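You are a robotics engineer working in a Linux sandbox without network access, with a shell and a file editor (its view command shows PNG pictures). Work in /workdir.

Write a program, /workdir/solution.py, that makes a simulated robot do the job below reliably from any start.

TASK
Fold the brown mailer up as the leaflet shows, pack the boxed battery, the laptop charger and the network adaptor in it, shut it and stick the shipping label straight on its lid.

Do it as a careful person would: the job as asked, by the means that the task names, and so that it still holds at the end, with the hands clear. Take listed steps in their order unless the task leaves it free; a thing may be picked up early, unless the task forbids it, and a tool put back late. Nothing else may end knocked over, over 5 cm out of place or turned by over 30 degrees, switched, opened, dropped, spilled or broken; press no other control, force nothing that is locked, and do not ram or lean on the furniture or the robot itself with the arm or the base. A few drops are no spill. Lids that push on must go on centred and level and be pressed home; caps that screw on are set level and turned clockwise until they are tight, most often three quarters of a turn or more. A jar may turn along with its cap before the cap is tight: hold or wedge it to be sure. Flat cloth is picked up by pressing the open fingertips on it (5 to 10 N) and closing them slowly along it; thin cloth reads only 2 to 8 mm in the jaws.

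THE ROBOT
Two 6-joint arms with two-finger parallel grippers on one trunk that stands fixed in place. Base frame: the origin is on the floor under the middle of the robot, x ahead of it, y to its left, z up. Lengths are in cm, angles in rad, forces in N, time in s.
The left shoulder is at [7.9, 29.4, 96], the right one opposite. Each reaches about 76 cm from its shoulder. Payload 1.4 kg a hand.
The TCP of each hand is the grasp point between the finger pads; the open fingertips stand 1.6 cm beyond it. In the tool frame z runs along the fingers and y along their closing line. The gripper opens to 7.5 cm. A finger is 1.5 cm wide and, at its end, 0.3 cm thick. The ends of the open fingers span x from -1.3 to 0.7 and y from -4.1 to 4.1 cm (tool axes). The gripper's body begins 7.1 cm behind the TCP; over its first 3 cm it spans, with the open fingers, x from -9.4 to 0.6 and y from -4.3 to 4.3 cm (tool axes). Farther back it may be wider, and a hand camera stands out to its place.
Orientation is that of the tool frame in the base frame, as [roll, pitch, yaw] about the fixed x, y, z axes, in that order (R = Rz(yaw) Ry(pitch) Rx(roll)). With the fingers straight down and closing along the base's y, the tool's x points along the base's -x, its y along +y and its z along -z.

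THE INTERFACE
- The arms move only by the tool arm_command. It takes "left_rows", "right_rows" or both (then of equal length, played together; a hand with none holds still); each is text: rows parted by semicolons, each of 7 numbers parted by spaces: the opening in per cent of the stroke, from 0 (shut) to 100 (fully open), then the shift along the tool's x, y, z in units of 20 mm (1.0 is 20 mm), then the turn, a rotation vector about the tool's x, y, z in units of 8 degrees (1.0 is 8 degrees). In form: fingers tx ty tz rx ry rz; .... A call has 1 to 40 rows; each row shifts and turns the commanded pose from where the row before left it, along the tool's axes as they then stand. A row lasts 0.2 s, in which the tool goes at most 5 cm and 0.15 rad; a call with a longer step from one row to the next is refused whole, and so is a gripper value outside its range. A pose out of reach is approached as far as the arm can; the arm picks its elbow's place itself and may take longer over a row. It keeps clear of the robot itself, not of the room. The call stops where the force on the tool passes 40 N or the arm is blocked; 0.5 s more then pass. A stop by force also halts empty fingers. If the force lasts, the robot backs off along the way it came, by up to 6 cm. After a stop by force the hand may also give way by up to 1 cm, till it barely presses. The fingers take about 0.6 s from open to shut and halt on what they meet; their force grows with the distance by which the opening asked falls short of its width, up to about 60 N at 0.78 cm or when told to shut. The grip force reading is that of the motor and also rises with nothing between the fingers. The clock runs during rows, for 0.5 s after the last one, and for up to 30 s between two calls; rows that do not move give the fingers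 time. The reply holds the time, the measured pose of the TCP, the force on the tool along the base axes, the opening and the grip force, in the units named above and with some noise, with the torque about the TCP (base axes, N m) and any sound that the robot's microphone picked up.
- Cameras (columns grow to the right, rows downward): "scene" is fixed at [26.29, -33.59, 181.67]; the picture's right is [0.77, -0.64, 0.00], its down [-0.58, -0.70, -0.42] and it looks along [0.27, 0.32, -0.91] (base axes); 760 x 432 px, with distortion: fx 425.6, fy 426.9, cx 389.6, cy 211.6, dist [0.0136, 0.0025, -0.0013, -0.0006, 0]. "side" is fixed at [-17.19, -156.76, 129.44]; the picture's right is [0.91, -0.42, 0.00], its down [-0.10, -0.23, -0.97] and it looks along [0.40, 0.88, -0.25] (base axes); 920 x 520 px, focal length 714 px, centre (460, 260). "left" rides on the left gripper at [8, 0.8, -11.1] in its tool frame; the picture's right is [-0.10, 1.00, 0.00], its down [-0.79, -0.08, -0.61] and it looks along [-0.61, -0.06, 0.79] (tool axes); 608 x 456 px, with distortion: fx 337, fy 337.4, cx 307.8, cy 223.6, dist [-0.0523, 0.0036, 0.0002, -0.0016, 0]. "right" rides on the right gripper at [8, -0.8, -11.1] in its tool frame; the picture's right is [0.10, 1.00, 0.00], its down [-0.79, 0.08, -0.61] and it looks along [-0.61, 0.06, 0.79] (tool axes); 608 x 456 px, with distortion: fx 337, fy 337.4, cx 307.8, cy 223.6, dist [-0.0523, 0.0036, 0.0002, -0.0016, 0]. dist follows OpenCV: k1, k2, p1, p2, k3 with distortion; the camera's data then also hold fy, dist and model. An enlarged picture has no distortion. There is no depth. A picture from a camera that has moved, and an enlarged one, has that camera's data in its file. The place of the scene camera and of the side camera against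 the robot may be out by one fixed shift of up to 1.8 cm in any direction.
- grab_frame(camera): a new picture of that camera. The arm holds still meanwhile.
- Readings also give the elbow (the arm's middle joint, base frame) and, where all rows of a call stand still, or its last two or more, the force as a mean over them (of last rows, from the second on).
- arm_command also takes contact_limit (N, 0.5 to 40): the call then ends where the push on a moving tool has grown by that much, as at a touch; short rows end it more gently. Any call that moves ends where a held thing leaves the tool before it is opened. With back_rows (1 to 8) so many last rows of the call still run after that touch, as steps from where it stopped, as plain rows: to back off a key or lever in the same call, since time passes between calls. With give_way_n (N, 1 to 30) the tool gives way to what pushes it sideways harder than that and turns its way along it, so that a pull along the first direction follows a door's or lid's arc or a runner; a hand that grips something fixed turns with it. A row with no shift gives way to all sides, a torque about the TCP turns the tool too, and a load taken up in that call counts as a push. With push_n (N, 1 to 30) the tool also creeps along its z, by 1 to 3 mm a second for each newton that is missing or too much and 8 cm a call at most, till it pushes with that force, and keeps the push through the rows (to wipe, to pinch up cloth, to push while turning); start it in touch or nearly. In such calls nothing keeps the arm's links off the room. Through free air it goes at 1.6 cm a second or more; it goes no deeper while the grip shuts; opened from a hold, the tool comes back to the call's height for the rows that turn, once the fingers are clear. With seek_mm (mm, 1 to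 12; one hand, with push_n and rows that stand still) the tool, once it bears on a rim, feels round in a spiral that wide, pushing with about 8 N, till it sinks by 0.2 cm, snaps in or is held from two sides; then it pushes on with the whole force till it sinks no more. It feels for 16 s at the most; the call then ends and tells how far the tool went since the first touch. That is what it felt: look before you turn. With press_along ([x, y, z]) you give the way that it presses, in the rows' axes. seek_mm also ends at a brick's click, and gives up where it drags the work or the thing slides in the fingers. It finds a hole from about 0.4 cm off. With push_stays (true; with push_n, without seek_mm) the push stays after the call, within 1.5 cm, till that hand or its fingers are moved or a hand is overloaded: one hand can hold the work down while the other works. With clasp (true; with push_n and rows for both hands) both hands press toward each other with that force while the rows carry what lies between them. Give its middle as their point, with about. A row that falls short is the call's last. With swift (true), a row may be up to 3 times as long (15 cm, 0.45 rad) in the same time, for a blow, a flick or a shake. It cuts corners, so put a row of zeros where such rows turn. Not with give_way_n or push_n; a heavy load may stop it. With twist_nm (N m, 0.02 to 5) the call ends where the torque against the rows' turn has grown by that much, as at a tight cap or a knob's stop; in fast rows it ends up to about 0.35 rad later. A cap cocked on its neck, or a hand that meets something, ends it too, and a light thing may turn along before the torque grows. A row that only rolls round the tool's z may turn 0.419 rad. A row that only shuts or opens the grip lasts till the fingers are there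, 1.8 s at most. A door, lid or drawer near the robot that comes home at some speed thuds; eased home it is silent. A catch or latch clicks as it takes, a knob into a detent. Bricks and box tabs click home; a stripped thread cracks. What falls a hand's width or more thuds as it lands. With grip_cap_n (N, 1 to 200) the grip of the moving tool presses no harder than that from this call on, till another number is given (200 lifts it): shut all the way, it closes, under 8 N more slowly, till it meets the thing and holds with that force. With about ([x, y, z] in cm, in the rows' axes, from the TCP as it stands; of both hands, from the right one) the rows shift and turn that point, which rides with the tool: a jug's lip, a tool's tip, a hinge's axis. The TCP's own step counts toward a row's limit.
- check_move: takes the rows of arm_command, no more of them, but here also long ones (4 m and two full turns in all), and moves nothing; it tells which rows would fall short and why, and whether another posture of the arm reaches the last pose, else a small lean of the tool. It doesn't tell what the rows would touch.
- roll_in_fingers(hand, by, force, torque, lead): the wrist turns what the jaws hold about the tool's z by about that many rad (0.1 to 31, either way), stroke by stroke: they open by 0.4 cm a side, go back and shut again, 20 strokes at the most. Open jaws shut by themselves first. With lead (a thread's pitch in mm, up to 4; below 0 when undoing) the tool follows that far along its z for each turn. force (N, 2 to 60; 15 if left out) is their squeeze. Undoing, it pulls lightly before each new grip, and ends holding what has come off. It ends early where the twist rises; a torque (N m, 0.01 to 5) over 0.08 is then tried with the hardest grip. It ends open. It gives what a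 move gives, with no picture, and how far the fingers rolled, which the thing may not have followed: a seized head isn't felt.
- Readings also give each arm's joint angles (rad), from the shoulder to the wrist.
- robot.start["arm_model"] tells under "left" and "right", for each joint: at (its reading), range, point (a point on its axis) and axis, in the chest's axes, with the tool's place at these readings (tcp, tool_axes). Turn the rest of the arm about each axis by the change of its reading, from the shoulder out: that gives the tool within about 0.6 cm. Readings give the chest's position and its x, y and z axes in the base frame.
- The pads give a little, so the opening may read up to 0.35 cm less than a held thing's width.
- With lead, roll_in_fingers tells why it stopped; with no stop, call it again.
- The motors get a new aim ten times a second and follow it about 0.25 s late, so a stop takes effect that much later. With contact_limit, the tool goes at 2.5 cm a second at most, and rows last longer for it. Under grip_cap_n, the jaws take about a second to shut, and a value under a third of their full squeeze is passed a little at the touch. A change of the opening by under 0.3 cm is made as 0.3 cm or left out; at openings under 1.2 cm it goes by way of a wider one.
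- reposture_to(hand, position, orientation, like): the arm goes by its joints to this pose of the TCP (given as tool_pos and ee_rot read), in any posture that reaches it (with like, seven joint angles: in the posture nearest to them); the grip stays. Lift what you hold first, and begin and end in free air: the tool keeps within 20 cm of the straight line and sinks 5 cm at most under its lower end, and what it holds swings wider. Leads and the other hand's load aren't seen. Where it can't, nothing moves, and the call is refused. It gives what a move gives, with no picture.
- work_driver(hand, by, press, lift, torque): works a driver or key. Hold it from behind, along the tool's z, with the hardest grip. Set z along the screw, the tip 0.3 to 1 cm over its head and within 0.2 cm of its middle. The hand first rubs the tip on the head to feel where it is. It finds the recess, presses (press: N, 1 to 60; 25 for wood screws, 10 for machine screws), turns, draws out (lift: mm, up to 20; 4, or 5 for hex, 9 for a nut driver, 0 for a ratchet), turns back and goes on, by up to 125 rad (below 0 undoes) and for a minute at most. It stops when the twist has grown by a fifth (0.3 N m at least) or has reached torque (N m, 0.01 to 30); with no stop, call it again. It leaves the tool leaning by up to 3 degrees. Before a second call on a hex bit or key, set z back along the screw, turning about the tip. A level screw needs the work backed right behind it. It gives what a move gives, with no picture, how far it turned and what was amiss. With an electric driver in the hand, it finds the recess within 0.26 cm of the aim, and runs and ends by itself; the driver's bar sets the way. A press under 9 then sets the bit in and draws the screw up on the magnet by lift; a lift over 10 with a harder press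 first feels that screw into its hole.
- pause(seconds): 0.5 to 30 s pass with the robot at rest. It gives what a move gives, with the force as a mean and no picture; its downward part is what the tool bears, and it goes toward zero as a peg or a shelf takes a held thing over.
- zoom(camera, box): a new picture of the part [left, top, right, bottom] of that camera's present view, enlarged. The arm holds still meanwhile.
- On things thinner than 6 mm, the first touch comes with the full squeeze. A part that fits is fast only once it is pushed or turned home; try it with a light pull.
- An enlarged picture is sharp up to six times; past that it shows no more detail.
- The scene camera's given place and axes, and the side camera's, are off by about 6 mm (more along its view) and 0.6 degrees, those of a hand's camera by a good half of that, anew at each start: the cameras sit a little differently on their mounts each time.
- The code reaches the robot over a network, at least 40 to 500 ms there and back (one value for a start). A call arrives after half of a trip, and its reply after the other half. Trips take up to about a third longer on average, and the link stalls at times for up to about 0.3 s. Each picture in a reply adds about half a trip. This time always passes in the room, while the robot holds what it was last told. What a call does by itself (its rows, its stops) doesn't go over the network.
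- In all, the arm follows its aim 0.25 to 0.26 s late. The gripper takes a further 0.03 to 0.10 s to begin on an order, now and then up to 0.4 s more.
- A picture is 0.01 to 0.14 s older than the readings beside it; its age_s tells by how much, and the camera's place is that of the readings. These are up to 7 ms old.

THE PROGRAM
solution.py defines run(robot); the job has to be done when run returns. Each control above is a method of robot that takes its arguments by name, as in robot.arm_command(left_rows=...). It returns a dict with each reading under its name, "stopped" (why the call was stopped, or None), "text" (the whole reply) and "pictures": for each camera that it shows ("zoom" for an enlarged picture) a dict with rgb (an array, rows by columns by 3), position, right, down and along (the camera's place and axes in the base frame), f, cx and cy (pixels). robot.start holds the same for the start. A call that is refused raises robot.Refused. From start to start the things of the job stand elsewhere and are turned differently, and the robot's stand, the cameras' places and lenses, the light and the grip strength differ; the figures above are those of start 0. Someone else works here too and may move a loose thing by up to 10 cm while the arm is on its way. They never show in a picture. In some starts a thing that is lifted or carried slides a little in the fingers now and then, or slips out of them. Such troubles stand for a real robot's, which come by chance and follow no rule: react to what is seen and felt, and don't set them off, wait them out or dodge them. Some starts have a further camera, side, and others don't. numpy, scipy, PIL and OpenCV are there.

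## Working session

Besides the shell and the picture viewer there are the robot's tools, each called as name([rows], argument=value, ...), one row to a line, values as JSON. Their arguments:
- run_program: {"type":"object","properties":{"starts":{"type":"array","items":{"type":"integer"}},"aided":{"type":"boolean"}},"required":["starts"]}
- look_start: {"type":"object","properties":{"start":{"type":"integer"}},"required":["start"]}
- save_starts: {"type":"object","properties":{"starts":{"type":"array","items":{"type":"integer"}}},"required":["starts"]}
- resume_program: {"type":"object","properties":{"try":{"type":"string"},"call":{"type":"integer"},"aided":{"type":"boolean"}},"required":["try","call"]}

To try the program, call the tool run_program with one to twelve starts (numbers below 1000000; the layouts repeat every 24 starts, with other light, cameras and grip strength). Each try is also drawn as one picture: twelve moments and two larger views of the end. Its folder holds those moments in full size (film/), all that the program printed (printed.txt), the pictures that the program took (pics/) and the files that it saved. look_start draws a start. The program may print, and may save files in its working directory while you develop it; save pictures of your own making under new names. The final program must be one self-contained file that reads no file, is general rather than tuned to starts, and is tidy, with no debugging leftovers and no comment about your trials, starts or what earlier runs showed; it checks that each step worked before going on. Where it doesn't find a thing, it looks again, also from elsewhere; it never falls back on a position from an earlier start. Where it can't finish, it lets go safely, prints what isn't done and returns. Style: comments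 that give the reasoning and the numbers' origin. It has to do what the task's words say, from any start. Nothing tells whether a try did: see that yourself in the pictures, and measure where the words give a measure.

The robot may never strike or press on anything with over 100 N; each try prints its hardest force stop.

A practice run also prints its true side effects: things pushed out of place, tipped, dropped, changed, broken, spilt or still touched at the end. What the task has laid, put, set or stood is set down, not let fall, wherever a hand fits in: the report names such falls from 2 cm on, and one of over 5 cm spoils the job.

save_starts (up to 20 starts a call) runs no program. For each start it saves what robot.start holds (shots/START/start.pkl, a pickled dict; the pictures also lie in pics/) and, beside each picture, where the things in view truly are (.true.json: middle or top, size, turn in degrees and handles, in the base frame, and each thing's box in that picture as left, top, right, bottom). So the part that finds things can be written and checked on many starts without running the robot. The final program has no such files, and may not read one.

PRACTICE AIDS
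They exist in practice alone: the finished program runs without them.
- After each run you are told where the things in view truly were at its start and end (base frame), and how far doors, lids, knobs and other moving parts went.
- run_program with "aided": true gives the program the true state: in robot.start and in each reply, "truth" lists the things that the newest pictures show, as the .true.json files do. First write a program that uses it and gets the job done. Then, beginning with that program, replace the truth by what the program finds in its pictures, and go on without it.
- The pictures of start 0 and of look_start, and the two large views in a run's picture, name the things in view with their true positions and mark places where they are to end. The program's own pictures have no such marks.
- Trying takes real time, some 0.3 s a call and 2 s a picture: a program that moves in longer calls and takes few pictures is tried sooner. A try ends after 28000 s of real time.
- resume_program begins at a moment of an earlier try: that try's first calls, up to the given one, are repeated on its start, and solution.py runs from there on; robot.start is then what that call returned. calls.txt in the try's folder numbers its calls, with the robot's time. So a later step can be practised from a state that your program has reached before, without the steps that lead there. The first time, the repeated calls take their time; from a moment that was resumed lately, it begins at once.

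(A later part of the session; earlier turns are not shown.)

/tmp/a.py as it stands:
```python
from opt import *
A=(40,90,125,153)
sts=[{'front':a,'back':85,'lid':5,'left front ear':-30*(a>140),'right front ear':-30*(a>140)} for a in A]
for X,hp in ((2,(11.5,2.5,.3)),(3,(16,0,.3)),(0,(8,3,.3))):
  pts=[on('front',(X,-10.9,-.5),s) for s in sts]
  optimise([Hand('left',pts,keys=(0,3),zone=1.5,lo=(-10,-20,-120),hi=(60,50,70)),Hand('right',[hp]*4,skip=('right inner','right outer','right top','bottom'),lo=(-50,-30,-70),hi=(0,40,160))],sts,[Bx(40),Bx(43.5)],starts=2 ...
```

```bash
cd /workdir; cat src/65_pack.py; cat exp/a.py; cat exp/trk.py
```

```text
# ---------------------------------------------------------------------------
# Packing
# ---------------------------------------------------------------------------
LID_BACK = Fold("lid", "lid", (7, 20.2, 0.55), {0: (-46, 52, 63)}, -24, UPRIGHT)
# Where each item is let go in the mailer's frame (x, y, z, turn): the battery fills the bottom, and the charger
# and the adaptor lie side by side on it. Beside the battery the fingers touch the walls before it is quite down.
BERTHS = {"battery": (0, 0, 0.8, 0), "charger": (-2.6, 0.2, 2.1, 0), "adaptor": (5.3, 0.4, 2.1, 90)}


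def lean_lid_back(cell, hand, count):
    pinch(hand.other)
    first = LID_BACK.pose(cell.angles["lid"] + 15)
    hand.go(shifted(first, (5, -5, 2)), 0)
    hand.move([first])
    hand.move(LID_BACK.sweep((cell.angles["lid"] + 15, 0), (cell.angles["lid"], 0), (-30, 1), (-48 - 8 * count, 1.2)), 8)
    cell.arms.wait(3)
    say(hand, "apex")
    hand.move(LID_BACK.sweep((-48, 1), (-5, 0)), 12)
    cell.angles["lid"] = -20
    hand.leave((5, -6, 2))


def open_wide(cell):
    """The upright lid would be in the way of a hand that reaches into the box."""
    hand = Hand(cell, "right")
    make_room(cell, [("left", on_front_wall(88)), ("right", LID_BACK.pose(-48)), ("right", LID_BACK.pose(15))]
              + [(side, tool((0, 0, 2), (-15, 0, 90))) for side in SIDES], "left")
    until(cell, "open the lid", lambda: cell.angles["back"] + cell.angles["lid"] < 79,
          lambda n: lean_lid_back(cell, hand, n), lambda: inspect(cell, ["back", "lid"]))
    unpinch(cell)
    cell.needs = []


def berth(cell, name, turn=0):
    x, y, z, yaw = BERTHS[name]
    return cell.B @ flat_pose(x, y, rad(yaw + turn), z)


def way_in(cell, name, T):
    """The best hand, grasp and goal for an item that lies at T; None if no grasp suits both places."""
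    best = (-np.inf, None)
    for (worth, side, G), turn in itertools.product(pick_options(cell, name, T), (0, 180)):
        goal = berth(cell, name, turn)
        # Inside the box the fingers have no room to spare, so the pose is rated from higher up.
        rate = cell.rater(side, ITEM_SIZES[name][1] / STROKE, [name])
        margin = min(rate([shifted(goal @ G, UP * 3), shifted(goal @ G, UP * 9)]) + 1, 15 * solve_arm(side, goal @ G)[1])
        if margin > 1.1 and min(margin, 2) + worth > best[0]:
            best = (min(margin, 2) + worth, (side, G, goal))
    return best[1]


def lower_in(cell, name, side, G, goal):
    """Aim a held item at its berth and bring it down there; tells whether it got there, and else lifts it out again."""
    # The lid leans back, so the way in is straight down from just above the walls.
    arms, up = cell.arms, UP * (9.8 - BERTHS[name][2])
    cell.go(side, shifted(goal @ G, up), margin=1.5, speed=14, load=as_load(name, G))
    push = arms.settle(side, carrying=True) * (1, 1, 0)
    # The lid's wings come down on the battery unless it lies within 0.8 cm of the middle.
    views = views_of_load(cell, side, (12, -20, 30))
    held = refit_item(views, name, arms.at(side) @ inv(G))
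    audit_item(cell, "load", views, name, arms.at(side) @ inv(G), held)
    T = goal @ inv(held) @ arms.at(side)
    arms.move(side, [(shifted(T, up), push)] * 2 + [(shifted(T, UP * 3), push)], 4, carrying=True)
    push = arms.settle(side, carrying=True) * (1, 1, 0) if arms.lag(side)[2] > -1.2 else push
    arms.move(side, [(T, push)] * 2, 4, carrying=True)
    if arms.lag(side)[2] < -0.7:
        arms.move(side, [(T, push - 5 * UP)] * 3, 4, carrying=True)  # the fingers rub on the walls
    say(Hand(cell, side), "down")
    if arms.width(side) < 1:
        raise Trouble("the %s has slipped out of the fingers" % name)
    # Caught on a wall or on the charger, it would stop at least 2.3 cm short.
    if arms.lag(side)[2] > -1.6:
        return True
    arms.move(side, [shifted(T, up)], 5, carrying=True)
    return False


def put_in(cell, name):
    way = way_in(cell, name, cell.items[name])
    if way is None:
        # From another place, or with the other hand, it will go in.
        return put_aside(cell, name, Floor(cell, [(block(46, 36, 1), cell.B)]), cell.B, lambda spot: way_in(cell, name, spot))
    side, G, goal = way
    pick_up(cell, name, side, G)
    if not any(lower_in(cell, name, side, G, goal) for _ in range(3)):
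        raise Trouble("the %s did not go in" % name)
    let_go(cell, side, (ITEM_SIZES[name][1] + (0.35 if name == "battery" else 0.6)) / STROKE)
    cell.packed.append(name)
    cell.go_home(side)


def pack(cell, name):
    def attempt(_):
        locate(cell, name)
        if np.all(np.abs(level(inv(cell.B) @ cell.items[name])[:2]) < (8, 3)):
            # It has slipped into the box, or was let go there after some trouble.
            del cell.items[name]
            cell.packed.append(name)
        else:
            put_in(cell, name)

    until(cell, "pack the " + name, lambda: name in cell.packed, attempt, lambda: inspect(cell, []), 8)
def d_ready(c):
    get_ready(c)
    if TR:
        DEV['G']=c.B@inv(true_box())
        log('  edge %.1f'%c.table[0],*['%s %s;'%(n[0],perr(T,true_pose_of(n),180)) for n,T in c.items.items()],perr(c.label,true_pose_of('label')))
def d_pack(c):
    pack_all(c)
    if TR: log('  packed',*map(item_in_box,ITEM_SIZES))
def d_label(c):
    try: stick_label(c)
    finally:
        t=TR.get('shipping label')
        if t: log('  label',apply(inv(true_box())@DEV['G'],t['centre']),'%.1f'%(t['yaw']-TR['brown mailer']['yaw']),t['tilt'],np.array(t['foot_top_z'])-74)
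def run(robot):
    steps_run(robot,[('ready',d_ready),('walls',fold_walls),('ears',fold_in_ears),('ends',fold_ends),('pack',d_pack),('close',close_up),('label',d_label)],dict(peek=0))
def _rec(s,t): log('   again',t); s.back_off()
Cell.recover=_rec
def dump(v):
    p=dict(v.pic); p['rgb']=cv2.imencode('.jpg',p['rgb'],[cv2.IMWRITE_JPEG_QUALITY,97,cv2.IMWRITE_JPEG_SAMPLING_FACTOR,cv2.IMWRITE_JPEG_SAMPLING_FACTOR_444])[1]
    return dict(cam='scene' if not hasattr(v,'reading') else 'hand',pic=p,T=v.T,clear=np.packbits(v.clear>0))
_vi=View.__init__
def _init(s,p,*a): _vi(s,p,*a); s.pic=p
View.__init__=_init
def save(c,tag,**k): pickle.dump(k,open('%s_%04d.pkl'%(tag,c.robot.n),'wb'))
def audit(c,views,B,A,creases,held,B0):
    Bt,At=(true_box(),true_angles()) if TR else (B,A); age={n:c.robot.n-TRN.get(LONG[n],0) for n in CREASES}
    save(c,'ins',views=[dump(v) for v in views],B0=B0,A0=dict(c.angles),creases=list(creases),B=Bt,A=At,age=age,pinching=c.pinching,held=held,packed=list(c.packed))
    At['bottom']=TR['brown mailer']['tilt'] if TR else A['bottom']; ok=lambda n:n in At and (age[n]<14 or n in('front','back','bottom'))
    e=inv(Bt)@B; m=inv(B0)@B
    log('  see',c.robot.n,*(['moved',perr(B,B0)] if np.linalg.norm(m[:2,3])>1.2 or abs(yaw_of(m))>.06 else []),*(['ERR',perr(B,Bt)] if np.linalg.norm(e[:2,3])>.65 or abs(yaw_of(e))>.03 else []),*(['tilt',TR['brown mailer']['tilt']] if TR and TR['brown mailer']['tilt']>1 else []),
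        ' '.join('%s%.0f'%(short(n),A[n])+('/%.0f'%At[n] if ok(n) and abs(At[n]-A[n])>5 else '') for n in CREASES if n in creases or ok(n) and abs(At[n]-A[n])>16))
def item_true(name):
    t=TR[NAMES[name]]; return DEV['G']@flat_pose(*t['centre'][:2],rad(t['yaw']),t['centre'][2]-ITEM_SIZES[name][2]/2)
def item_in_box(name):
    t=TR[NAMES[name]]; return '%s %s y%.0f t%.0f'%(name[0],apply(inv(true_box())@DEV['G'],t['centre']),(t['yaw']-TR['brown mailer']['yaw']+90)%180-90,t['tilt'])
def audit_item(c,tag,views,name,N,E):
    T=item_true(name) if TR else E
    if TR and tag=='load': T=c.B@inv(true_box())@T
    save(c,tag,views=[dump(v) for v in views],name=name,N=N,T=T,B=c.B,A=dict(c.angles))
    log('  ',tag,name,len(views),'est',perr(E,N),'true',perr(T,N,180))
def audit_label(c,views,L,G,x,ag):
    t=TR.get('shipping label'); save(c,'label',views=[dump(v) for v in views],L=L,G=G,t=t,gauge=DEV['G'],B=c.B,A=dict(c.angles),Bt=true_box() if TR else c.B)
    log('  held',x*(1,1,1,57.3,57.3,57.3),[int(a[0]) for a in ag],*([apply(inv(L)@c.B@inv(true_box())@DEV['G'],t['centre']),'yaw %.1f'%(t['yaw']-TR['brown mailer']['yaw']-math.degrees(yaw_of(inv(c.B)@L))),t['tilt']] if t else []))
```

```bash
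cd /workdir; ls runs | tail -30; cat runs/155_start87/printed.txt | cut -c1-600 | tail -30; cat src/70_close.py
```

```text
154_start56
154_start59
154_start63
154_start67
154_start70
155_start74
155_start79
155_start81
155_start82
155_start83
155_start84
155_start85
155_start86
155_start87
155_start89
155_start90
155_start92
156_start25
156_start86
157_start86
158_start86
159_start86
160_start86
161_start86
162_start86
163_start86
164_start86
165_start86
166_start86
167_start86
Done: find the things.
Done: fold up the front and back walls.
Done: fold in the ears.
Done: fold and lock the end walls.
Setback: stopped in row 9 (left hand): the held thing left the tool; the commanded pose is now the measured one.
Still to do: pack the battery.
Done: pack the three items.
Setback: the lid is not between the fingers.
Still to do: bend the tuck flap.
Setback: the left hand can't reach its work.
Still to do: bend the tuck flap.
Setback: the lid is not between the fingers.
Still to do: bend the tuck flap.
Setback: the left hand can't reach its work.
Still to do: bend the tuck flap.
Stopped: could not bend the tuck flap. Not done: shut the mailer; stick on the label.


# ---------------------------------------------------------------------------
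# Leaflet steps 6 to 9: tuck flap and wings are bent, and the lid is shut with
# the wings inside the end walls and the flap inside the front wall
# ---------------------------------------------------------------------------
FLAP_OVER = Fold("flap", "flap", (4, 27.2, -0.6), {0: (0, 36, -12), 90: (8, 46, -15)}, 22, {**UPRIGHT, "lid": 20})


def lean_lid(hand, angle):
    hand.move([(on_lid(a), -8 * UP) for a in np.linspace(hand.cell.angles["lid"], angle, 5)[1:]], 6)
    hand.cell.angles["lid"] = angle


def fold_flap(cell, hand):
    lean_lid(hand.other, 20)
    first = cell.angles["flap"] - 15
    hand.go(shifted(FLAP_OVER.pose(first), UP * 4), 0, margin=1.5)
    hand.move([FLAP_OVER.pose(first)], 10)
    FLAP_OVER.lead(hand, first, 135, ((0, 45, 90, 140), (0.2, 0.75, 1, 1.3)))
    cell.arms.wait(3)
    say(hand, "apex")
    hand.move(FLAP_OVER.sweep((135, 1), (60, 0)), 10)
    cell.angles["flap"] = 77
    hand.draw_off((3, -3, 2))


def wing_fold(lid):
    return Fold("right wing", "right wing", (14.2, 16.6, -0.6), {0: (-68, 35, -30)}, 11, {**UPRIGHT, "lid": lid})


def fold_wing(cell, hand):
    fold, first = wing_fold(cell.angles["lid"]), min(cell.angles[hand.own("wing")] - 20, 40)
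    hand.go(shifted(fold.pose(first), X * 4), 0, margin=1.5)
    hand.move([fold.pose(first)], 10)
    hand.move(fold.sweep((first, 0), (first + 40, 0.5), (90, 1), (125, 1.5)), 7)
    cell.arms.wait(2)
    say(hand, "apex")
    hand.move(fold.sweep((125, 1), (55, 0)), 10)
    cell.angles[hand.own("wing")] = 70
    hand.leave(X * 5)


def bend_flap_and_wing(cell, hand):
    pinch(hand.other, "lid")
    # Bent forward, the lid will stand about upright by itself.
    lean_lid(hand.other, 30)
    if cell.angles["flap"] < 60:
        fold_flap(cell, hand)
    lean_lid(hand.other, 0)
    if cell.angles[hand.own("wing")] < 55:
        fold_wing(cell, hand)
    cell.go_home(hand.side)


def bend_second_wing(cell, hand):
    pinch(hand.other)
    fold_wing(cell, hand)


def astride_wing(lid, wing, effort=0.0, gap=0.0):
    """One finger on the outside of the wing and one on the back of the lid."""
    frames = panel_frames({**UPRIGHT, "lid": lid, "right wing": wing})
    p, q = apply(frames["right wing"], (13.82, 17.9, -0.2)), apply(frames["lid"], (6.8, 20, -0.3 - gap))
    across, along = unit(q - p), axes(-60, 20, 0)[:, 2]
    along = unit(along - across * (along @ across))
    x = np.cross(across, along)
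    push = frames["right wing"][:3, 2] * 2.3 * effort + frames["lid"][:3, 2] * np.interp(lid, (0, 30), (0, 1))
    return tool((p + q) / 2, frame(along, x * np.sign(x[2]))), push, min(100, np.linalg.norm(q - p) / STROKE)


def astride_flap(lid, front, behind, push):
    """One finger at a point in front of the flap's crease, the other on the lid, some way behind that crease."""
    back = on_panel("lid", (0, 21.68 - behind, -0.2), {**UPRIGHT, "lid": lid})
    d = back - front
    return (tool((front + back) / 2, rot(X * math.atan2(d[2], d[1])) @ axes(-45, 0, 90)), push,
            min(100, np.linalg.norm(d) / STROKE))


def on_flap(lid, flap, beyond):
    return on_panel("flap", (0, 21.68 + beyond, -0.2), {**UPRIGHT, "lid": lid, "flap": flap})


def lid_push(lid, force):
    return panel_frames({**UPRIGHT, "lid": lid})["lid"][:3, 2] * force


# The fingers squeeze the flap in far enough to pass the front wall, then the front one slides off it.
TUCK_START = [astride_flap(lid, on_flap(lid, flap, beyond), behind, (0, -1, -1.5))
              for lid, flap, beyond, behind in ((36, 90, 4.9, 3.6), (36, 105, 4.9, 4), (38, 118, 4.8, 4.2))]
TUCK_HOME = [astride_flap(lid, np.array(front), 4.2, lid_push(lid, force)) for lid, front, force in (
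    (48, on_flap(48, 118, 4.6), 3), (58, on_flap(58, 116, 3.8), 4), (66, on_flap(66, 111, 3), 5),
    (76, (0, -5.1, 8.6), 6), (84, (0, -5.4, 8.8), 7), (90, (0, -5.5, 9), 9))]
OVER_FLAP = one_finger(on_panel("lid", (0, 18.48, -0.2), {**UPRIGHT, "lid": 30}),
                       rot(X * rad(-15)) @ axes(-45, 0, 90), 100, Y)


def guide_wings(cell):
    """Both hands hold the wings in and bring the lid forward until they are between the end walls."""
    hands, lid = {s: Hand(cell, s) for s in SIDES}, cell.angles["lid"]

    def both(waypoints, speed):
        cell.arms.move_both(lambda s: [hands[s].placed(w) for w in waypoints], speed)

    near, _, opening = astride_wing(lid, 80, 0, 0.8)
    for hand in hands.values():
        hand.go(shifted(near, (8, 0, 2.4)), opening)
    both([shifted(near, (1.5, 0, 0.45))], 10)
    both([astride_wing(lid, 82, 0.5, 0.6), astride_wing(lid, 98, 1, 0.3)], 4)
    both([astride_wing(a, 98, 1) for a in np.linspace(lid, 36, 4)[1:]], 4)


def leave_wing(hand):
    hand.move([hand.aim], opening=100)
    hand.draw_off(hand.aim[:3, 2] * -8)


def shut_lid(cell, hand, count):
    lid = cell.angles["lid"]
    if lid > 62:
        # The flap is in already, and friction holds the lid short of home.
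        hand.press(tool(on_panel("lid", (0, 19.5, -0.2), {**UPRIGHT, "lid": lid}), (-15, 10, 45)), 12)
        hand.move([(tool((0, -2.4, 7.4), (-15, 10, 45)), -(12 + 4 * count) * UP)], 3)
    else:
        if lid < 36:
            guide_wings(cell)
            leave_wing(hand)
            hand.move([shifted(OVER_FLAP, (9, 0, 6))])
        else:
            hand.go(shifted(OVER_FLAP, (9, 0, 6)), 100)
        hand.move([shifted(OVER_FLAP, (3, 0, 4)), OVER_FLAP])
        hand.move(TUCK_START, 4)
        if lid < 36:
            leave_wing(hand.other)
        hand.move(TUCK_HOME, 4)
    cell.arms.wait(3)
    say(hand, "home")
    cell.angles.update({"lid": 91, "flap": 90, "left wing": 90, "right wing": 90})
    hand.leave(UP * 8)


def close_up(cell):
    hand = Hand(cell, "right")
    held = on_lid(cell.angles["lid"])
    both = [shifted(wing_fold(0).pose(-20), X * 4), shifted(astride_wing(36, 98)[0], X * 6),
            shifted(astride_wing(-5, 80)[0], (8, 0, 2.4))]
    left = [shifted(held, WAY_OFF["lid"]), held, on_lid(30)]
    right = [FLAP_OVER.pose(0), FLAP_OVER.pose(135), TUCK_HOME[-1][0], on_front_wall(88)]
    make_room(cell, [("left", T) for T in left + both] + [("right", T) for T in right + both], "left")
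    fold_until(cell, "bend the tuck flap", {"flap": 60, "right wing": 55}, [], lambda _: bend_flap_and_wing(cell, hand))
    fold_until(cell, "bend the left wing", {"left wing": 55}, ["lid"], lambda _: bend_second_wing(cell, hand.other))
    unpinch(cell)
    until(cell, "shut the lid", lambda: cell.angles["lid"] > 85, lambda n: shut_lid(cell, hand, n),
          lambda: inspect(cell, ["lid", "flap", "left wing", "right wing"]), 4)
```

```bash
cd /workdir; cat src/20_mailer.py; cat exp/dbg.py
```

```text
# ---------------------------------------------------------------------------
# The mailer. Its own frame lies on the table under the middle of its bottom
# panel: X along its length, Y from the front wall to the lid, Z up. Outlines
# are those of the flat die-cut blank, measured in enlarged pictures.
# ---------------------------------------------------------------------------
TABLE_Z = 74.0
BOARD = 0.3


def mirrored(points):
    return [(-x, y) for x, y in points[::-1]]


def both_halves(points):
    return points + mirrored(points)


def die_line():
    """name -> (parent, point on the crease, its axis, outline); a positive turn folds a panel up.
    The bottom counts as hinged to the table, since it tips up about the back crease when the lid weighs it down."""
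    panels = {
        "bottom": (None, (0, 4.9), (-1, 0), both_halves([(10.32, -4.9), (10.32, 4.9)])),
        "front": ("bottom", (0, -4.9), (-1, 0), both_halves([(9.98, -12.12), (9.98, -4.9)])),
        "back": ("bottom", (0, 4.9), (1, 0), both_halves([(9.98, 4.9), (9.98, 12.2)])),
        "lid": ("back", (0, 12.2), (1, 0), both_halves([(9.22, 12.2), (9.22, 21.68)])),
        "flap": ("lid", (0, 21.68), (1, 0), both_halves(
            [(8.68, 21.68), (8.68, 26.15), (8.52, 26.98), (8.05, 27.67), (7.33, 28.14), (6.5, 28.3)])),
    }
    ear = [(9.98, 5.23), (13.94, 5.23), (14.35, 5.64), (14.35, 10.36), (11.87, 11.83), (9.98, 11.98)]
    ends = {
        "front ear": ("front", 9.98, [(x, -y) for x, y in ear[::-1]]),
        "back ear": ("back", 9.98, ear),
        "outer": ("bottom", 10.32, [(10.32, -4.9), (10.8, -5.02), (17.62, -5.02), (17.62, 5.02),
                                    (10.8, 5.02), (10.32, 4.9)]),
        "top": ("outer", 17.62, [(17.62, -4.62), (18.31, -4.62), (18.31, 4.62), (17.62, 4.62)]),
        "inner": ("top", 18.31, [(18.31, -4.62), (25.22, -4.32), (25.22, 4.32), (18.31, 4.62)]),
        "wing": ("lid", 9.22, [(9.22, 12.46), (10.24, 12.56), (11.28, 12.93), (12.34, 13.47), (13.4, 14.27),
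                               (14.42, 15.23), (15.48, 16.48), (15.48, 18.77), (9.22, 21.0)]),
    }
    for name, (parent, x, outline) in ends.items():
        for side, s in (("left", -1), ("right", 1)):
            up = parent if parent in panels else side + " " + parent
            panels[side + " " + name] = (up, (s * x, 0), (0, -s), outline if s > 0 else mirrored(outline))
    return panels


PANELS = die_line()
CREASES = list(PANELS)
SLABS = {name: Slab(panel[3], BOARD) for name, panel in PANELS.items()}


def panel_frames(angles):
    """Where each panel's flat coordinates lie in the mailer's frame, for crease angles in degrees."""
    frames = {None: pose(p=(0, 0, BOARD / 2))}
    for name in CREASES:
        parent, point, axis, _ = PANELS[name]
        frames[name] = frames[parent] @ about(np.array([*point, 0.0]), np.array([*axis, 0.0]) * rad(angles.get(name, 0)))
    del frames[None]
    return frames


def mailer_parts(B, angles):
    return [(SLABS[name], B @ T) for name, T in panel_frames(angles).items()]


# ---------------------------------------------------------------------------
# The other things; each has its frame under its middle
# ---------------------------------------------------------------------------
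ITEM_SIZES = {"battery": (16.4, 5.6, 1.7), "charger": (9.2, 4.4, 2.3), "adaptor": (6.6, 2.6, 1.6)}
ITEM_SLABS = {name: block(*size) for name, size in ITEM_SIZES.items()}
# The label's frame lies in its middle; it juts out from the feeder toward -Y, as far as the peel edge.
LABEL = block(7.6, 7.6, 0.04)
FEEDER = block(12.0, 11.8, 7.5)
LABEL_Z = TABLE_Z + 7.5


def item_parts(name, T):
    return [(ITEM_SLABS[name], T @ pose(p=UP * ITEM_SIZES[name][2] / 2))]


def feeder_parts(L):
    return [(FEEDER, L @ pose(p=(0, 4.5, -3.75))), (LABEL, L)]
import pickle,base64,builtins,time,traceback,zlib
np.set_printoptions(precision=1,suppress=True,linewidth=220)
def log(*a):
    with open('log.txt','a') as f: builtins.print(*a,file=f)
def print(*a): builtins.print(*a); log('PRINT',*a)
RESUME={}
TR={}; TRN={}
NAMES={'battery':'boxed battery','charger':'laptop charger','adaptor':'network adaptor','label':'shipping label'}
LONG={n:{'front':'front wall','back':'back wall','flap':'tuck flap'}.get(n,n.replace('outer','outer wall').replace('inner','inner wall').replace(' top',' wall top').replace('wing','lid wing')) for n in CREASES}
class Counting:
    def __init__(s,robot): s._r=robot; s.n=0; s.start=robot.start; s.Refused=robot.Refused; s.pics=0; s.note(robot.start)
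    def note(s,r):
        for t in r.get('truth',()):
            n=t['name'].replace('brown mailer ',''); TR[n]=t; TRN[n]=s.n
    def __getattr__(s,name):
        f=getattr(s._r,name)
        def g(**k):
            r=f(**k); s.n+=1; s.note(r); s.pics+=name in('zoom','grab_frame'); s.last=r
            m=re.search('heard[^\n]*',r['text'])
            if m: log('   ',s.n,m.group(0)[:40])
            if r.get('stopped') and 'left the tool' not in r['stopped']: log('   STOP',s.n,r['stopped'][:110])
            m=re.search('[^\n]*short[^\n]*',r['text'])
            if m: log('   SHORT',s.n,m.group(0)[:160])
            return r
        return g
DEV={'G':np.eye(4)}
def true_pose_of(n,z=74.):
    t=TR[NAMES.get(n,n)]; return DEV['G']@flat_pose(*t['centre'][:2],rad(t['yaw']),z)
def true_box(): return true_pose_of('brown mailer')
def true_angles():
    A={n:TR[LONG[n]]['now'] for n in CREASES if LONG[n] in TR}; Bt=inv(DEV['G'])@true_box()
    for w,sg in (('front',-1),('back',1)):
        best=TRN.get(LONG[w],-1)
        for sd,k in (('left',-1),('right',1)):
            n='%s %s ear'%(sd,w)
            if TRN.get(n,-1)>best and TRN[n]==TRN['brown mailer']:
                best=TRN[n]; a=np.array(TR[n]['axis'])@Bt[:3,:3]*(-k)*sg; A[w]=math.degrees(math.atan2(a[2],a[1]*sg))
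        if w=='back' and TRN.get('lid',-1)>best and TRN['lid']==TRN['brown mailer']:
            p=apply(inv(Bt),TR['lid']['pivot']); A[w]=math.degrees(math.atan2(p[2]-.15,p[1]-4.9))
    return A
def perr(T,U,m=360):
    d=inv(U)@T; return '%.1f %.1f %.1f'%(d[0,3],d[1,3],(math.degrees(yaw_of(d))+m/2)%m-m/2)
def pp(T): return '%.1f %.1f %.0f'%(T[0,3],T[1,3],math.degrees(yaw_of(T)))
def short(n): return 'T' if n=='bottom' else ''.join(w[0] for w in n.split())+('l' if n=='flap' else '')
def angs(A): return ' '.join('%s%.0f'%(short(n),v) for n,v in A.items() if abs(v)>2)
def felt(arms,side):
    q=solve_arm(side,arms.reading(side))[0]; tq=(solve_arm(side,arms.cmd[side])[0]-q)*STIFFNESS; w=1/np.array([.3,.3,.3,.07,.07,.07])
    return np.linalg.lstsq(jacobian(side,q)[:3].T*w[:,None],tq*w,rcond=None)[0]
def say(hand,tag='',tip=TIP):
    c,side=hand.cell,hand.side; a=c.arms; Rb=c.B[:3,:3]*((1,1,1) if side=='right' else (-1,1,1)); A=true_angles() if TR else {}
    if TR and DEV.get('peek',0): c.robot.grab_frame(camera='scene'); A=true_angles()
    log('   ',tag,side[0],apply(hand.at,tip),'lag',hand.lag(tip),'F',(felt(a,side)@Rb).round(),'w%.2f'%a.width(side),*(['|',perr(true_box(),c.B),TR['brown mailer']['tilt'] or '',angs(A)] if TR and DEV.get('peek',0) else []))
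def note(*a): log('  ',*a)
def signature(r): return (round(r['clock'],1),)+tuple(np.round(r['left_tool_pos'],1))
def save_state(c,done):
    d={k:v for k,v in c.__dict__.items() if k not in('robot','arms','overhead','rng')}; a={k:v for k,v in c.arms.__dict__.items() if k not in('robot','reply')}
    a['cal']={s:k.x for s,k in a['cal'].items()}; d['leaflet']=[(s.outline,T) for s,T in c.leaflet]
    o={k:getattr(c.overhead,k) for k in('T','f','c','size')}
    pickle.dump(dict(cell=d,arms=a,over=o,done=done,n=c.robot.n,TR=TR,TRN=TRN,DEV=DEV,pos=c.arms.reply['left_tool_pos']+c.arms.reply['right_tool_pos']),open('state_%s.pkl'%done,'wb'))
def steps_run(robot,steps,dev={}):
    robot=Counting(robot); first=0; names=[n for n,_ in steps]
    pos=np.array(robot.start.get('left_tool_pos',[0]*3)+robot.start.get('right_tool_pos',[0]*3))
    sts=[pickle.loads(zlib.decompress(base64.b64decode(b))) for b in RESUME.values()] if robot.start.get('clock',1)>0.5 else []
    if sts:
        st=min(sts,key=lambda s:np.abs(pos-s['pos']).sum()); c=Cell.__new__(Cell); c.__dict__.update(st['cell']); c.robot=robot; [c.__dict__.setdefault(k,v) for k,v in dict(needs=[],packed=[],locked={},tints={k:[] for k in ('scene','left','right')},pinched="front",pinching=None,holding=None).items()]; c.rng=np.random.default_rng(0)
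        c.leaflet=[(Slab(o,30),T) for o,T in c.leaflet]; c.overhead=View.__new__(View); c.overhead.__dict__.update(st['over'])
        a=c.arms=Arms.__new__(Arms); a.__dict__.update(st['arms']); a.astray=set(); a.robot=robot; a.reply=robot.start; a.cal={s:Calibration(s,x) for s,x in a.cal.items()}
        robot.n=st['n']; TR.update(st['TR']); TRN.update(st['TRN']); DEV.update(st['DEV']); first=names.index(st['done'])+1
    else: c=Cell(robot)
    DEV['t0']=time.process_time(); DEV.update(dev)
    for n,f in steps[first:]:
        try: f(c)
        except Exception as e:
            log('FAIL',n,repr(e) if isinstance(e,Trouble) else traceback.format_exc()[-700:]); break
        c.arms.wait(.5); save_state(c,n)
        log('==',n,'n%d t%.0f p%d cpu%.0f'%(robot.n,c.arms.reply['clock'],robot.pics,time.process_time()-DEV['t0']),pp(c.B),'')
    return c
def d_cal_old(c):
    look_round(c); e=calibrate(c); log('  cal max',round(max(np.median(x) for x in e),2),len(e))
    if TR:
        DEV['G']=c.B@inv(true_box()); log('  gauge',perr(c.B,inv(DEV['G'])@c.B))
    v=c.look_down(); find_table(c,v); L=find_label(c.look_down(square_round(c.label,14)),c.label[:2,3],5); c.label=c.label if L is None else L
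    for n in ITEM_SIZES: locate(c,n)
    if TR: log('  edge %.1f'%c.table[0],*['%s %s;'%(n[0],perr(T,true_pose_of(n),180)) for n,T in c.items.items()],perr(c.label,true_pose_of('label')))
_cmd=Calibration.command; _clip=[0,0]
def _command(s,T,push):
    q=solve_arm(s.side,inv(s.foot)@T)[0]-s.offsets
    if push.any(): q=q+jacobian(s.side,q).T@push/STIFFNESS
    d=q-np.clip(q,JOINT_LOW+.02,JOINT_HIGH-.02); k=np.abs(d).argmax()
    if abs(d[k])>.05:
        f=[x.name for x in traceback.extract_stack() if x.name not in('_command','<dictcomp>','send','play','move','move_both','<lambda>')][-1]
        if (f,k)!=_clip[0] or abs(d[k])>1.6*_clip[1]: _clip[:]=(f,k),abs(d[k]); log('   CLIP',f,s.side[0],'j%d %.2f'%(k+1,d[k]))
    return _cmd(s,T,push)
Calibration.command=_command
```

```bash
cd /workdir; cat src/56_place.py
```

```text
# ---------------------------------------------------------------------------
# Making room: before each step the mailer is brought to a place where the
# hands can do that step, and the items are moved out of their way
# ---------------------------------------------------------------------------
PIVOT = pose(p=(0, 3, 0))  # the blank needs the least room when it turns about this point
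# The inside corners of the blank's right half: where a fingertip sits in each, and which way it opens.
CORNERS = ((14.9, -5.6, -45), (14.9, 5.6, 45), (11.7, 12.45, 5), (9.7, 21.55, 35))
# The corners of the shut fingers, at their end and 3 cm up.
FINGER_END = np.array([(x, s * y, z) for back, y, z in ((-0.6, 0.3, 1.6), (-3.3, 0.72, -1.4))
                       for x in (back, 0.7) for s in (1, -1)])


def low_rim(angles):
    rim = rim_of(mailer_parts(pose(), angles))[::2]
    return rim[rim[:, 2] < 9]


def work_balls(cell, B, needs):
    """The arms at the poses that a step needs (pairs of a side and a pose), and their room to the joints' ends."""
    solved = [(side, *cell.arms.cal[side].solve(B @ mirror(side, T))) for side, T in needs]
    return (np.vstack([arm_balls(side, q, hand_balls(side, 20)) for side, q, _ in solved]),
            15 * min(room for _, _, room in solved))


def best_place(cell, needs, lenience=0.0):
    """The place with the best margins for a step, and what it is worth; the present one if that is nearly as good."""
    floor, planes, rim = Floor(cell, cell.fixtures()), planes_of(cell.fixtures()), low_rim(cell.angles)

    def worth(B):
        # The front crease has to lie on the table. A finger that starts just off the table would catch on its edge.
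        margin = min(floor.gap(apply(B, rim)), floor.inside(apply(B, [(-10, -4.9, 0), (10, -4.9, 0)])) + 1.5)
        if cell.angles["front"] < 10:
            margin = min(margin, abs(floor.inside(apply(B, (0, -12.9, 0)))) + 0.6)
        if margin > 0:
            balls, room = work_balls(cell, B, needs)
            margin = min(margin, room, gap_to_trunk(balls) + 1.5, gaps(balls, planes).min())
        return min(margin, 3) - 0.02 * np.linalg.norm((level(B) - (41, 0, -math.pi / 2)) * (1, 1, 20))

    here = worth(cell.B)
    if here > 2 - lenience:
        return cell.B, here
    places = [flat_pose(x, y, rad(yaw), TABLE_Z) for x in np.arange(36, 46, 1.5) for y in np.arange(-10, 18, 2.5)
              for yaw in range(-110, -64, 7)]
    best = max(places, key=worth)
    return (cell.B, here) if here > worth(best) - 0.7 - lenience else (best, worth(best))


def slide_path(cell, goal):
    """Closely spaced poses that take the mailer to the goal, past the feeder and the leaflet."""
    floor, rim, flat = Floor(cell, cell.fixtures()), low_rim(cell.angles), cell.lid_lies_flat()
    start, end = level(cell.B @ PIVOT), level(goal @ PIVOT)

    def pose_at(node):
        return flat_pose(*node, TABLE_Z) @ inv(PIVOT)

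    def margin(node):
        B = pose_at(node)
        return min(floor.gap(apply(B, rim)), floor.inside(apply(B, (0, 6 * flat, 0))) - 2 - 3 * flat)

    def line(a, b):
        return np.linspace(a, b, math.ceil(np.linalg.norm((b - a)[:2]) / 1.4 + abs(b - a)[2] / 0.09) + 1)[1:]

    turn = wrap(end[2] - start[2])
    for wanted, turn in itertools.product((2.5, 1.2, 0.4), (turn, turn - math.copysign(2 * math.pi, turn))):
        end[2] = start[2] + turn
        tight = [margin(start), margin(end)]

        def free(node):
            return margin(node) > min(wanted, *(g - 0.6 + 0.1 * np.linalg.norm((node - e) * (1, 1, 15))
                                                for g, e in zip(tight, (start, end))))

        spots = [np.array([x, y, start[2] + turn * t]) for x in range(36, 53, 4) for y in range(-12, 13, 4)
                 for t in np.linspace(0, 1, 2 + int(abs(turn) / 0.7))]
        route = cheapest_route([start, end] + list(filter(free, spots)), (1, 1, 15), lambda a, b: all(map(free, line(a, b))))
        if route:
            return [cell.B] + [pose_at(node) for a, b in zip(route, route[1:]) for node in line(a, b)]
    raise Trouble("there is no room to slide the mailer")


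def ramp(T, toward):
    """How high above its lowest point the shut fingers first meet an edge. From 0.3 cm on they would ride over the card."""
    points = FINGER_END @ T[:3, :3].T
    return points[np.argmax(points @ (toward - 1.3 * UP)), 2] - points[:, 2].min()


class Track:
    """The way of one hand's fingertips in a corner of the blank, as far along a path as that hand can go."""

    def __init__(self, cell, path, side, seat, out, turn):
        rate, floor = cell.rater(side, 0, ["mailer"]), Floor(cell, [])
        points = np.array([apply(B, seat) for B in path])
        self.seat, self.out, self.poses, self.ways, self.balls, self.worth = seat, out, [], [], [], []
        for k, (B, point) in enumerate(zip(path, points)):
            way = unit(points[min(k + 2, len(path) - 1)] - points[max(k - 2, 0)] + 1e-6)
            T = trailing(cell, side, point, turn)
            first = shifted(T, B[:3, :3] @ out * 1.6 * (k == 0))
            margin = min(rate([first]), floor.inside(apply(first, TIP)) + 0.3)
            # A rubber tip that is pushed over the table digs in once it is 17 degrees ahead of its wrist,
            # though a short stroke can't build up much force even then.
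            if margin < 0.8 or (T[:3, 2] @ way > 0.25 and k > 4):
                break
            riding = max(ramp(T, -B[:3, :3] @ rot(UP * a) @ out) for a in (-0.85, 0.85))
            self.worth.append(np.interp(riding, (0.15, 0.3), (1, 0.2)) + 0.02 * min(margin, 3))
            self.poses.append(T)
            self.ways.append(way)
            q = solve_arm(side, shifted(first, UP * 3 * (k == 0)))[0]
            self.balls.append(np.vstack([arm_balls(side, q, hand_balls(side, 0))[::2], upper_arm(side, q)]))


def best_tracks(cell, path):
    """Tracks for both hands, in corners that face each other, and how many steps of the path they make."""
    raised = max(cell.angles["front"], cell.angles["bottom"]) > 12
    tracks = {side: [Track(cell, path, side, np.array([s * x, y, 0.1]), rot(UP * rad(way)) @ X * (s, 1, 1), turn)
                     for x, y, way in CORNERS if y > 10 or not raised for s in (1, -1) for turn in range(-90, 91, 30)]
              for side in SIDES}
    options = []
    for left, right in itertools.product(*tracks.values()):
        line, count = unit(right.seat - left.seat + 1e-6), min(len(left.poses), len(right.poses))
        if count > 1 and min(right.out @ line, -left.out @ line) > 0.78:
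            worth = np.minimum.accumulate(np.minimum(left.worth[:count], right.worth[:count]))
            options.append((worth, left, right))
    best = (0, 0, None)
    for worth, left, right in sorted(options, key=lambda option: -option[0].sum()):
        if worth.sum() > best[0]:
            count = next((k for k in range(len(worth)) if gap_between(left.balls[k], right.balls[k]) < 6.8), len(worth))
            if count > 1 and worth[:count].sum() > best[0]:
                best = (worth[:count].sum(), count, dict(left=left, right=right))
    if best[2] is None:
        raise Trouble("the hands can't reach the blank")
    note("slide", best[1], len(path), "%.1f" % best[0], [t.seat[:2] for t in best[2].values()])
    return best[2], best[1]


def slide_blank(cell, path):
    """Fingertips can't drag card over the table. So they stand on the table and clamp it between two of its corners."""
    arms, (tracks, count) = cell.arms, best_tracks(cell, path[:26])
    line = tracks["right"].seat - tracks["left"].seat

    def beside(side, k, height):
        return shifted(tracks[side].poses[k], path[k][:3, :3] @ tracks[side].out * 1.6 + UP * height)

    def clamping(side, k, ahead):
        # The push ahead makes up for the drag of the tips, which have to bear on the table.
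        inward = path[k][:3, :3] @ unit(line) * (1 if side == "left" else -1)
        return shifted(tracks[side].poses[k], sunk[side]), 3.5 * inward + ahead * tracks[side].ways[k] - 4 * UP

    for side in SIDES:
        cell.go(side, beside(side, 0, 4), 0)
    arms.move_both(lambda s: [beside(s, 0, 1)], 5)
    level_push = {s: arms.settle(s) * (1, 1, 0) for s in SIDES}
    arms.move_both(lambda s: [(beside(s, 0, 0), level_push[s] - UP * force) for force in (0, 6)], 5)
    [say(Hand(cell, s), "down") for s in SIDES]
    # The arms are stiff up and down, so a few millimetres of error in the table's height would undo that push.
    sunk = {s: -UP * arms.lag(s)[2] for s in SIDES}
    for steps in np.array_split(range(count), math.ceil(count / 7)):
        arms.move_both(lambda s: [clamping(s, k, 3.5 * (k > 0)) for k in (steps[0], *steps, steps[-1])], 8)
        cell.B = path[steps[-1]]
        tips = [apply(arms.at(s), TIP) for s in SIDES]
        slipped = np.linalg.norm(line) - np.linalg.norm(tips[1] - tips[0])
        note("  ", steps[-1], "slipped %.1f" % slipped, *[arms.lag(s) for s in SIDES])
        if abs(slipped) > 1.6:
            break
    # A finger that has slipped into a slit or under the card has to come out by as much before it rises.
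    out = {s: cell.B[:3, :3] @ tracks[s].out * (1.2 + np.clip(slipped, 0, 2.5)) for s in SIDES}
    arms.move_both(lambda s: [arms.at(s)] + [shifted(arms.at(s), out[s] + UP * z) for z in (0.4, 0.4, 5)], 6)
    for side in SIDES:
        cell.go_home(side)


def slide_by_wall(cell, path, side):
    hand = Hand(cell, side)
    pinch(hand)
    held = on_front_wall(88)
    cell.arms.move(side, [B @ mirror(side, shifted(held, UP * 0.2)) for B in path + path[-1:] * 2], 8)
    cell.B = path[-1]
    hand.move([(held, -15 * UP)])


def slide_shut(cell, path):
    """The shut box is clamped by its ends, between the fingertips of both hands."""
    arms, T = cell.arms, tool((10.8, 0, 3), (-30, 20, -8))

    def clamping(side, B, ahead):
        held = B @ mirror(side, T)
        way = unit((path[-1] @ mirror(side, T) - held)[:3, 3] + 1e-6)
        return held, B[:3, 0] * (10 if side == "left" else -10) + ahead * way

    for side in SIDES:
        Hand(cell, side).go(shifted(T, X * 3), 0)
    arms.move_both(lambda s: [cell.B @ mirror(s, T), clamping(s, cell.B, 0)] + [clamping(s, B, 3) for B in path[1:-1]]
                   + [clamping(s, path[-1], 0)] * 2, 5)
    cell.B = path[-1]
    arms.move_both(lambda s: [arms.at(s), cell.B @ mirror(s, shifted(T, X * 4))], 6)
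    for side in SIDES:
        cell.go_home(side)


def make_room(cell, needs, holder=None):
    """Slide the mailer and set items aside until the hands are free for the poses that a step needs."""
    cell.needs, slides = needs, 0
    for _ in range(16):
        # A slide ends within about 1 cm and 4 degrees, so there is no use in asking for the very best place.
        goal = best_place(cell, needs, 0.4 * min(slides, 3))[0]
        if goal is not cell.B: note("place", pp(cell.B), "->", pp(goal))
        path = [goal] if goal is cell.B else slide_path(cell, goal)
        balls = work_balls(cell, goal, needs)[0]
        swept = [(slab, B @ T) for B in path for slab, T in mailer_parts(pose(), cell.angles) if T[2, 3] < 9]
        busy = Floor(cell, swept, balls[balls[:, 2] - balls[:, 3] < TABLE_Z + 3.5])
        in_the_way = [name for name, T in cell.items.items() if busy.gap(rim_of(item_parts(name, T))) < 1.2]
        try:
            if in_the_way:
                unpinch(cell)
                name = max(in_the_way, key=lambda name: ease_of_picking(cell, name, cell.items[name]) > 0)
                note("aside", name, pp(cell.items[name]))
                put_aside(cell, name, busy, goal)
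                locate(cell, name)
                continue
            if goal is cell.B:
                return
            slides += 1
            if cell.lid_lies_flat():
                if any(cell.arms.push[side].any() for side in SIDES):
                    cell.back_off()
                    inspect(cell, [])
                slide_blank(cell, path)
            elif cell.angles["lid"] > 85:
                slide_shut(cell, path)
            else:
                slide_by_wall(cell, path, cell.pinching or holder or "left")
        except Trouble as trouble:
            cell.recover(trouble)
            for name in set(ITEM_SIZES) - set(cell.packed):
                locate(cell, name)
        inspect(cell, [])
    raise Trouble("could not make room for the hands")
```

```bash
cd /workdir; cat src/30_motion.py; cat dev/state.py; cat dev/brief.sh; cat dev/x.sh
```

```text
# ---------------------------------------------------------------------------
# Moving the arms. Their joints are springs, so a push is made by commanding
# each joint past its place by the torque wanted over its stiffness.
# ---------------------------------------------------------------------------
STIFFNESS = np.array([80.0, 80.0, 80.0, 10.0, 10.0, 10.0])  # N m/rad, from the tool's give against the table
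TIP = np.array([0.0, 0.0, 1.6])
STROKE = 0.075  # cm of opening for one per cent
NO_PUSH = np.zeros(6)
LEVERS = np.array([45.0, 45.0, 35.0, 22.0, 18.0, 12.0])  # about how many cm the hand goes for a radian of each joint


def jacobian(side, q):
    """Metres that the fingertips move, and hundredths of a radian that they turn, for a radian of each joint."""
    frames = chain(side, q)
    tip = apply(frames[-1], TIP)
    axes = np.array([F[:3, :3] @ axis for F, axis in zip(frames, JOINT_AXES)])
    return np.hstack([np.cross(axes, [tip - F[:3, 3] for F in frames[:6]]), axes]).T / 100


def wrench(T, force, point):
    """A force at a point of the tool, as a force at the fingertips and a moment (N cm)."""
    return np.concatenate([force, np.cross(T[:3, :3] @ (point - TIP), force)])


class Calibration:
    """How an arm truly stands: zero errors of its joints, a small tilt and shift of its foot,
    and the seat of its camera. The spreads follow the errors that the robot's description names."""
    SPREAD = np.array([rad(2)] * 6 + [rad(0.7)] * 2 + [0.7] * 3 + [rad(0.25)] * 3 + [0.2] * 3)

    def __init__(self, side, x=np.zeros(17)):
        self.side, self.x, self.offsets = side, x, x[:6]
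        self.foot = shifted(about(SHOULDER[side], [x[6], x[7], 0]), x[8:11])
        self.seat = pose(rot(x[11:14]), x[14:17])

    def true_pose(self, reading):
        return self.foot @ chain(self.side, solve_arm(self.side, reading)[0] + self.offsets)[-1]

    def camera_pose(self, reading, given):
        return self.true_pose(reading) @ inv(reading) @ given @ self.seat

    def solve(self, T):
        """Joint angles for a true pose, and the room that is left there and at the command for it."""
        q, room = solve_arm(self.side, T)
        return q, min(room, solve_arm(self.side, inv(self.foot) @ T)[1])

    def command(self, T, push):
        q = solve_arm(self.side, inv(self.foot) @ T)[0] - self.offsets
        if push.any():
            q = q + jacobian(self.side, q).T @ push / STIFFNESS
        return chain(self.side, np.clip(q, JOINT_LOW + 0.02, JOINT_HIGH - 0.02))[-1]


class Halted(Trouble):
    """The robot ended a move early."""


class Arms:
    """A waypoint is a true tool pose, or a tuple of that, a push (N; None for none) and perhaps an opening (%)."""

    def __init__(self, robot):
        self.robot, self.reply, self.clicked = robot, robot.start, False
        self.astray = set()  # arms whose commanded pose is no longer known exactly
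        self.cal = {s: Calibration(s) for s in SIDES}
        self.cmd = {s: self.reading(s) for s in SIDES}
        self.aim = dict(self.cmd)
        self.push = {s: NO_PUSH for s in SIDES}
        self.opening = {s: min(self.width(s) / STROKE, 100) for s in SIDES}

    def reading(self, side):
        R = Rotation.from_euler("xyz", self.reply[side + "_ee_rot"]).as_matrix()
        return pose(R, self.reply[side + "_tool_pos"])

    def at(self, side):
        return self.cal[side].true_pose(self.reading(side))

    def lag(self, side, tip=TIP):
        """From where a point of the tool is to where it should be."""
        return apply(self.aim[side], tip) - apply(self.at(side), tip)

    def width(self, side):
        return self.reply[side + "_gripper_width"]

    def calibrate(self, side, cal):
        self.cal[side] = cal
        self.aim[side] = cal.true_pose(self.cmd[side])

    def note(self, reply):
        self.reply = reply
        self.clicked |= bool(re.search("heard.*click", reply["text"]))

    def wait(self, seconds):
        self.note(self.robot.pause(seconds=seconds))

    def anchor(self, side):
        """Rows are steps from the last command, which is unknown after a stop; this names an absolute pose again."""
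        T = self.cmd[side] = self.reading(side)
        self.astray.discard(side)
        try:
            self.note(self.robot.reposture_to(hand=side, position=T[:3, 3].tolist(),
                                              orientation=Rotation.from_matrix(T[:3, :3]).as_euler("xyz").tolist()))
        except self.robot.Refused:
            pass

    def relax(self, side):
        self.anchor(side)
        self.aim[side], self.push[side] = self.cal[side].true_pose(self.cmd[side]), NO_PUSH

    def steps(self, side, waypoints, speed, opening=None):
        """Waypoints cut up into (pose, push, opening) for each row of 0.2 s."""
        out, A, F = [], self.aim[side], self.push[side]
        g = self.opening[side] if opening is None else opening
        for waypoint in waypoints:
            B, G, h = (*waypoint, g)[:3] if isinstance(waypoint, tuple) else (waypoint, None, g)
            G = NO_PUSH if G is None else np.concatenate([G, np.zeros(6 - len(G))])
            n = math.ceil(max(np.linalg.norm(B[:3, 3] - A[:3, 3]) / (speed * 0.2), np.linalg.norm((G - F)[:3]) / 2.5,
                              np.linalg.norm(rotvec(A[:3, :3].T @ B[:3, :3])) / min(0.13, 0.03 + speed * 0.01),
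                              abs(h - g) / 12, 1) - 1e-6)
            out += [(blend(A, B, t), F + (G - F) * t, g + (h - g) * t) for t in np.arange(1, n + 1) / n]
            A, F, g = B, G, h
        return out

    def send(self, todo, options):
        """One call with as many of the steps as fit; gives the number of the step that each row belongs to."""
        rows, owners = {s: [] for s in todo[0]}, []
        for side in self.astray.intersection(rows):
            self.anchor(side)
        for k, step in enumerate(todo):
            goals = {s: self.cal[s].command(T, push) for s, (T, push, _) in step.items()}
            # The interface takes 40 rows of up to 5 cm and 0.15 rad.
            n = math.ceil(max(max(np.linalg.norm(D[:3, 3]) / 4.5, np.linalg.norm(rotvec(D[:3, :3])) / 0.14, 1)
                              for D in (inv(self.cmd[s]) @ goal for s, goal in goals.items())))
            if owners and len(owners) + n > 40:
                break
            for s, goal in goals.items():
                for left in range(n, 0, -1):
                    D = inv(self.cmd[s]) @ blend(self.cmd[s], goal, 1 / left)
                    row = [np.clip(step[s][2], 0, 100), *(D[:3, 3] / 2.0), *(rotvec(D[:3, :3]) / rad(8))]
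                    rows[s].append(" ".join("%.5f" % v for v in row))
                    self.cmd[s] = self.cmd[s] @ D
                self.cmd[s] = goal
                self.aim[s], self.push[s], self.opening[s] = step[s]
            owners += [k] * n
        self.note(self.robot.arm_command(**{s + "_rows": ";".join(r) for s, r in rows.items()}, **options))
        return owners

    def play(self, plans, carrying=False, **options):
        todo = [{s: plan[min(k, len(plan) - 1)] for s, plan in plans.items()}
                for k in range(max(map(len, plans.values())))]
        while todo:
            owners = self.send(todo, options)
            # The robot trims rows that come near its own body. A little of that does no harm to the soft arm's work,
            # least of all to a hard push, which is sent some 4 cm past its place for each 10 N.
            trimmed = [float(cm) for cm in re.findall(r"short by ([\d.]+) cm", self.reply["text"])]
            harmless = 1.5 + 0.1 * max(np.linalg.norm(self.push[s][:3]) for s in plans)
            self.astray.update(plans if trimmed else ())
            stopped = self.reply["stopped"] or ("a row fell short" if max(trimmed, default=0) > harmless else None)
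            if not stopped:
                todo = todo[owners[-1] + 1:]
            elif "left the tool" in stopped and not carrying:
                # The robot takes a panel that springs off a finger for a lost load. Both arms then stand
                # where they stopped, so the idle one has to take up its push again.
                row = re.search(r"row (\d+)", stopped)
                done = owners[min(int(row.group(1)), len(owners)) - 1 if row else -1]
                idle = {s: (self.aim[s], self.push[s], self.opening[s]) for s in SIDES}
                todo = [{**idle, **step} for step in todo[done:]]
                self.cmd = {s: self.reading(s) for s in SIDES}
            else:
                for s in SIDES:
                    self.relax(s)
                raise Halted(stopped)

    def move(self, side, waypoints, speed=15, opening=None, **options):
        self.play({side: self.steps(side, waypoints, speed, opening)}, **options)

    def move_both(self, waypoints_of, speed=15, opening=None):
        self.play({s: self.steps(s, waypoints_of(s), speed, opening) for s in SIDES})

    def set_opening(self, side, opening, rows=3, **options):
        self.move(side, [(self.aim[side], self.push[side])] * rows, opening=opening, **options)

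    def settle(self, side, **options):
        """Take out the arm's sag and the lag from its friction; gives the push that does it."""
        for _ in range(2):
            lag, J = self.lag(side), jacobian(side, solve_arm(side, self.aim[side])[0])[:3]
            give = 100 * J / STIFFNESS @ J.T + 0.1 * np.eye(3)  # cm/N, with a floor that keeps the push small
            if np.linalg.norm(lag) > 0.15:
                self.move(side, [(self.aim[side], self.push[side][:3] + np.linalg.solve(give, lag))] * 2, **options)
        return self.push[side][:3]

    def balls(self, side):
        """Where the arm is now."""
        q = solve_arm(side, self.at(side))[0]
        return np.vstack([arm_balls(side, q, hand_balls(side, self.width(side) / STROKE)), upper_arm(side, q)])
from layouts import *
pp=lambda T:"%.1f %.1f %.0f"%(T[0,3],T[1,3],math.degrees(yaw_of(T)))
def load(run,step):
    st=pickle.load(open(f'/workdir/runs/{run}/state_{step}.pkl','rb')); k=int(run.split('start')[1])%24
    c=cell_of(k); lf=st['cell'].pop('leaflet'); c.__dict__.update(st['cell']); c.leaflet=[(Slab(o,30),T) for o,T in lf]; return c
def load_cal(c,run,step):
    st=pickle.load(open(f'/workdir/runs/{run}/state_{step}.pkl','rb')); c.arms.cal={s:Calibration(s,x) for s,x in st['arms']['cal'].items()}
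    for s in SIDES: c.arms.aim[s]=home_pose(s)
    c.arms.at=lambda s:c.arms.aim[s]
#!/bin/bash
cd /workdir; n=$(ls runs | tail -1 | cut -d_ -f1)
for d in runs/${1:-$n}_start${2:-*}; do echo "#### $d"; grep -E 'slip|again|FAIL|STOP|PRINT|ERR|moved|tilt|packed|^  label|lift|^== (close|label)|Error|File' $d/log.txt | cut -c1-${W:-150}; done
#!/bin/bash
cd /workdir; python3 - <<P
open('/tmp/l4.py','w').write('open_text=%r\n'%open('/tmp/trial.py').read())
P
e=$1; shift; python3 build.py exp/dbg.py exp/trk.py exp/a.py exp/$e.py /tmp/l4.py "$@"
```

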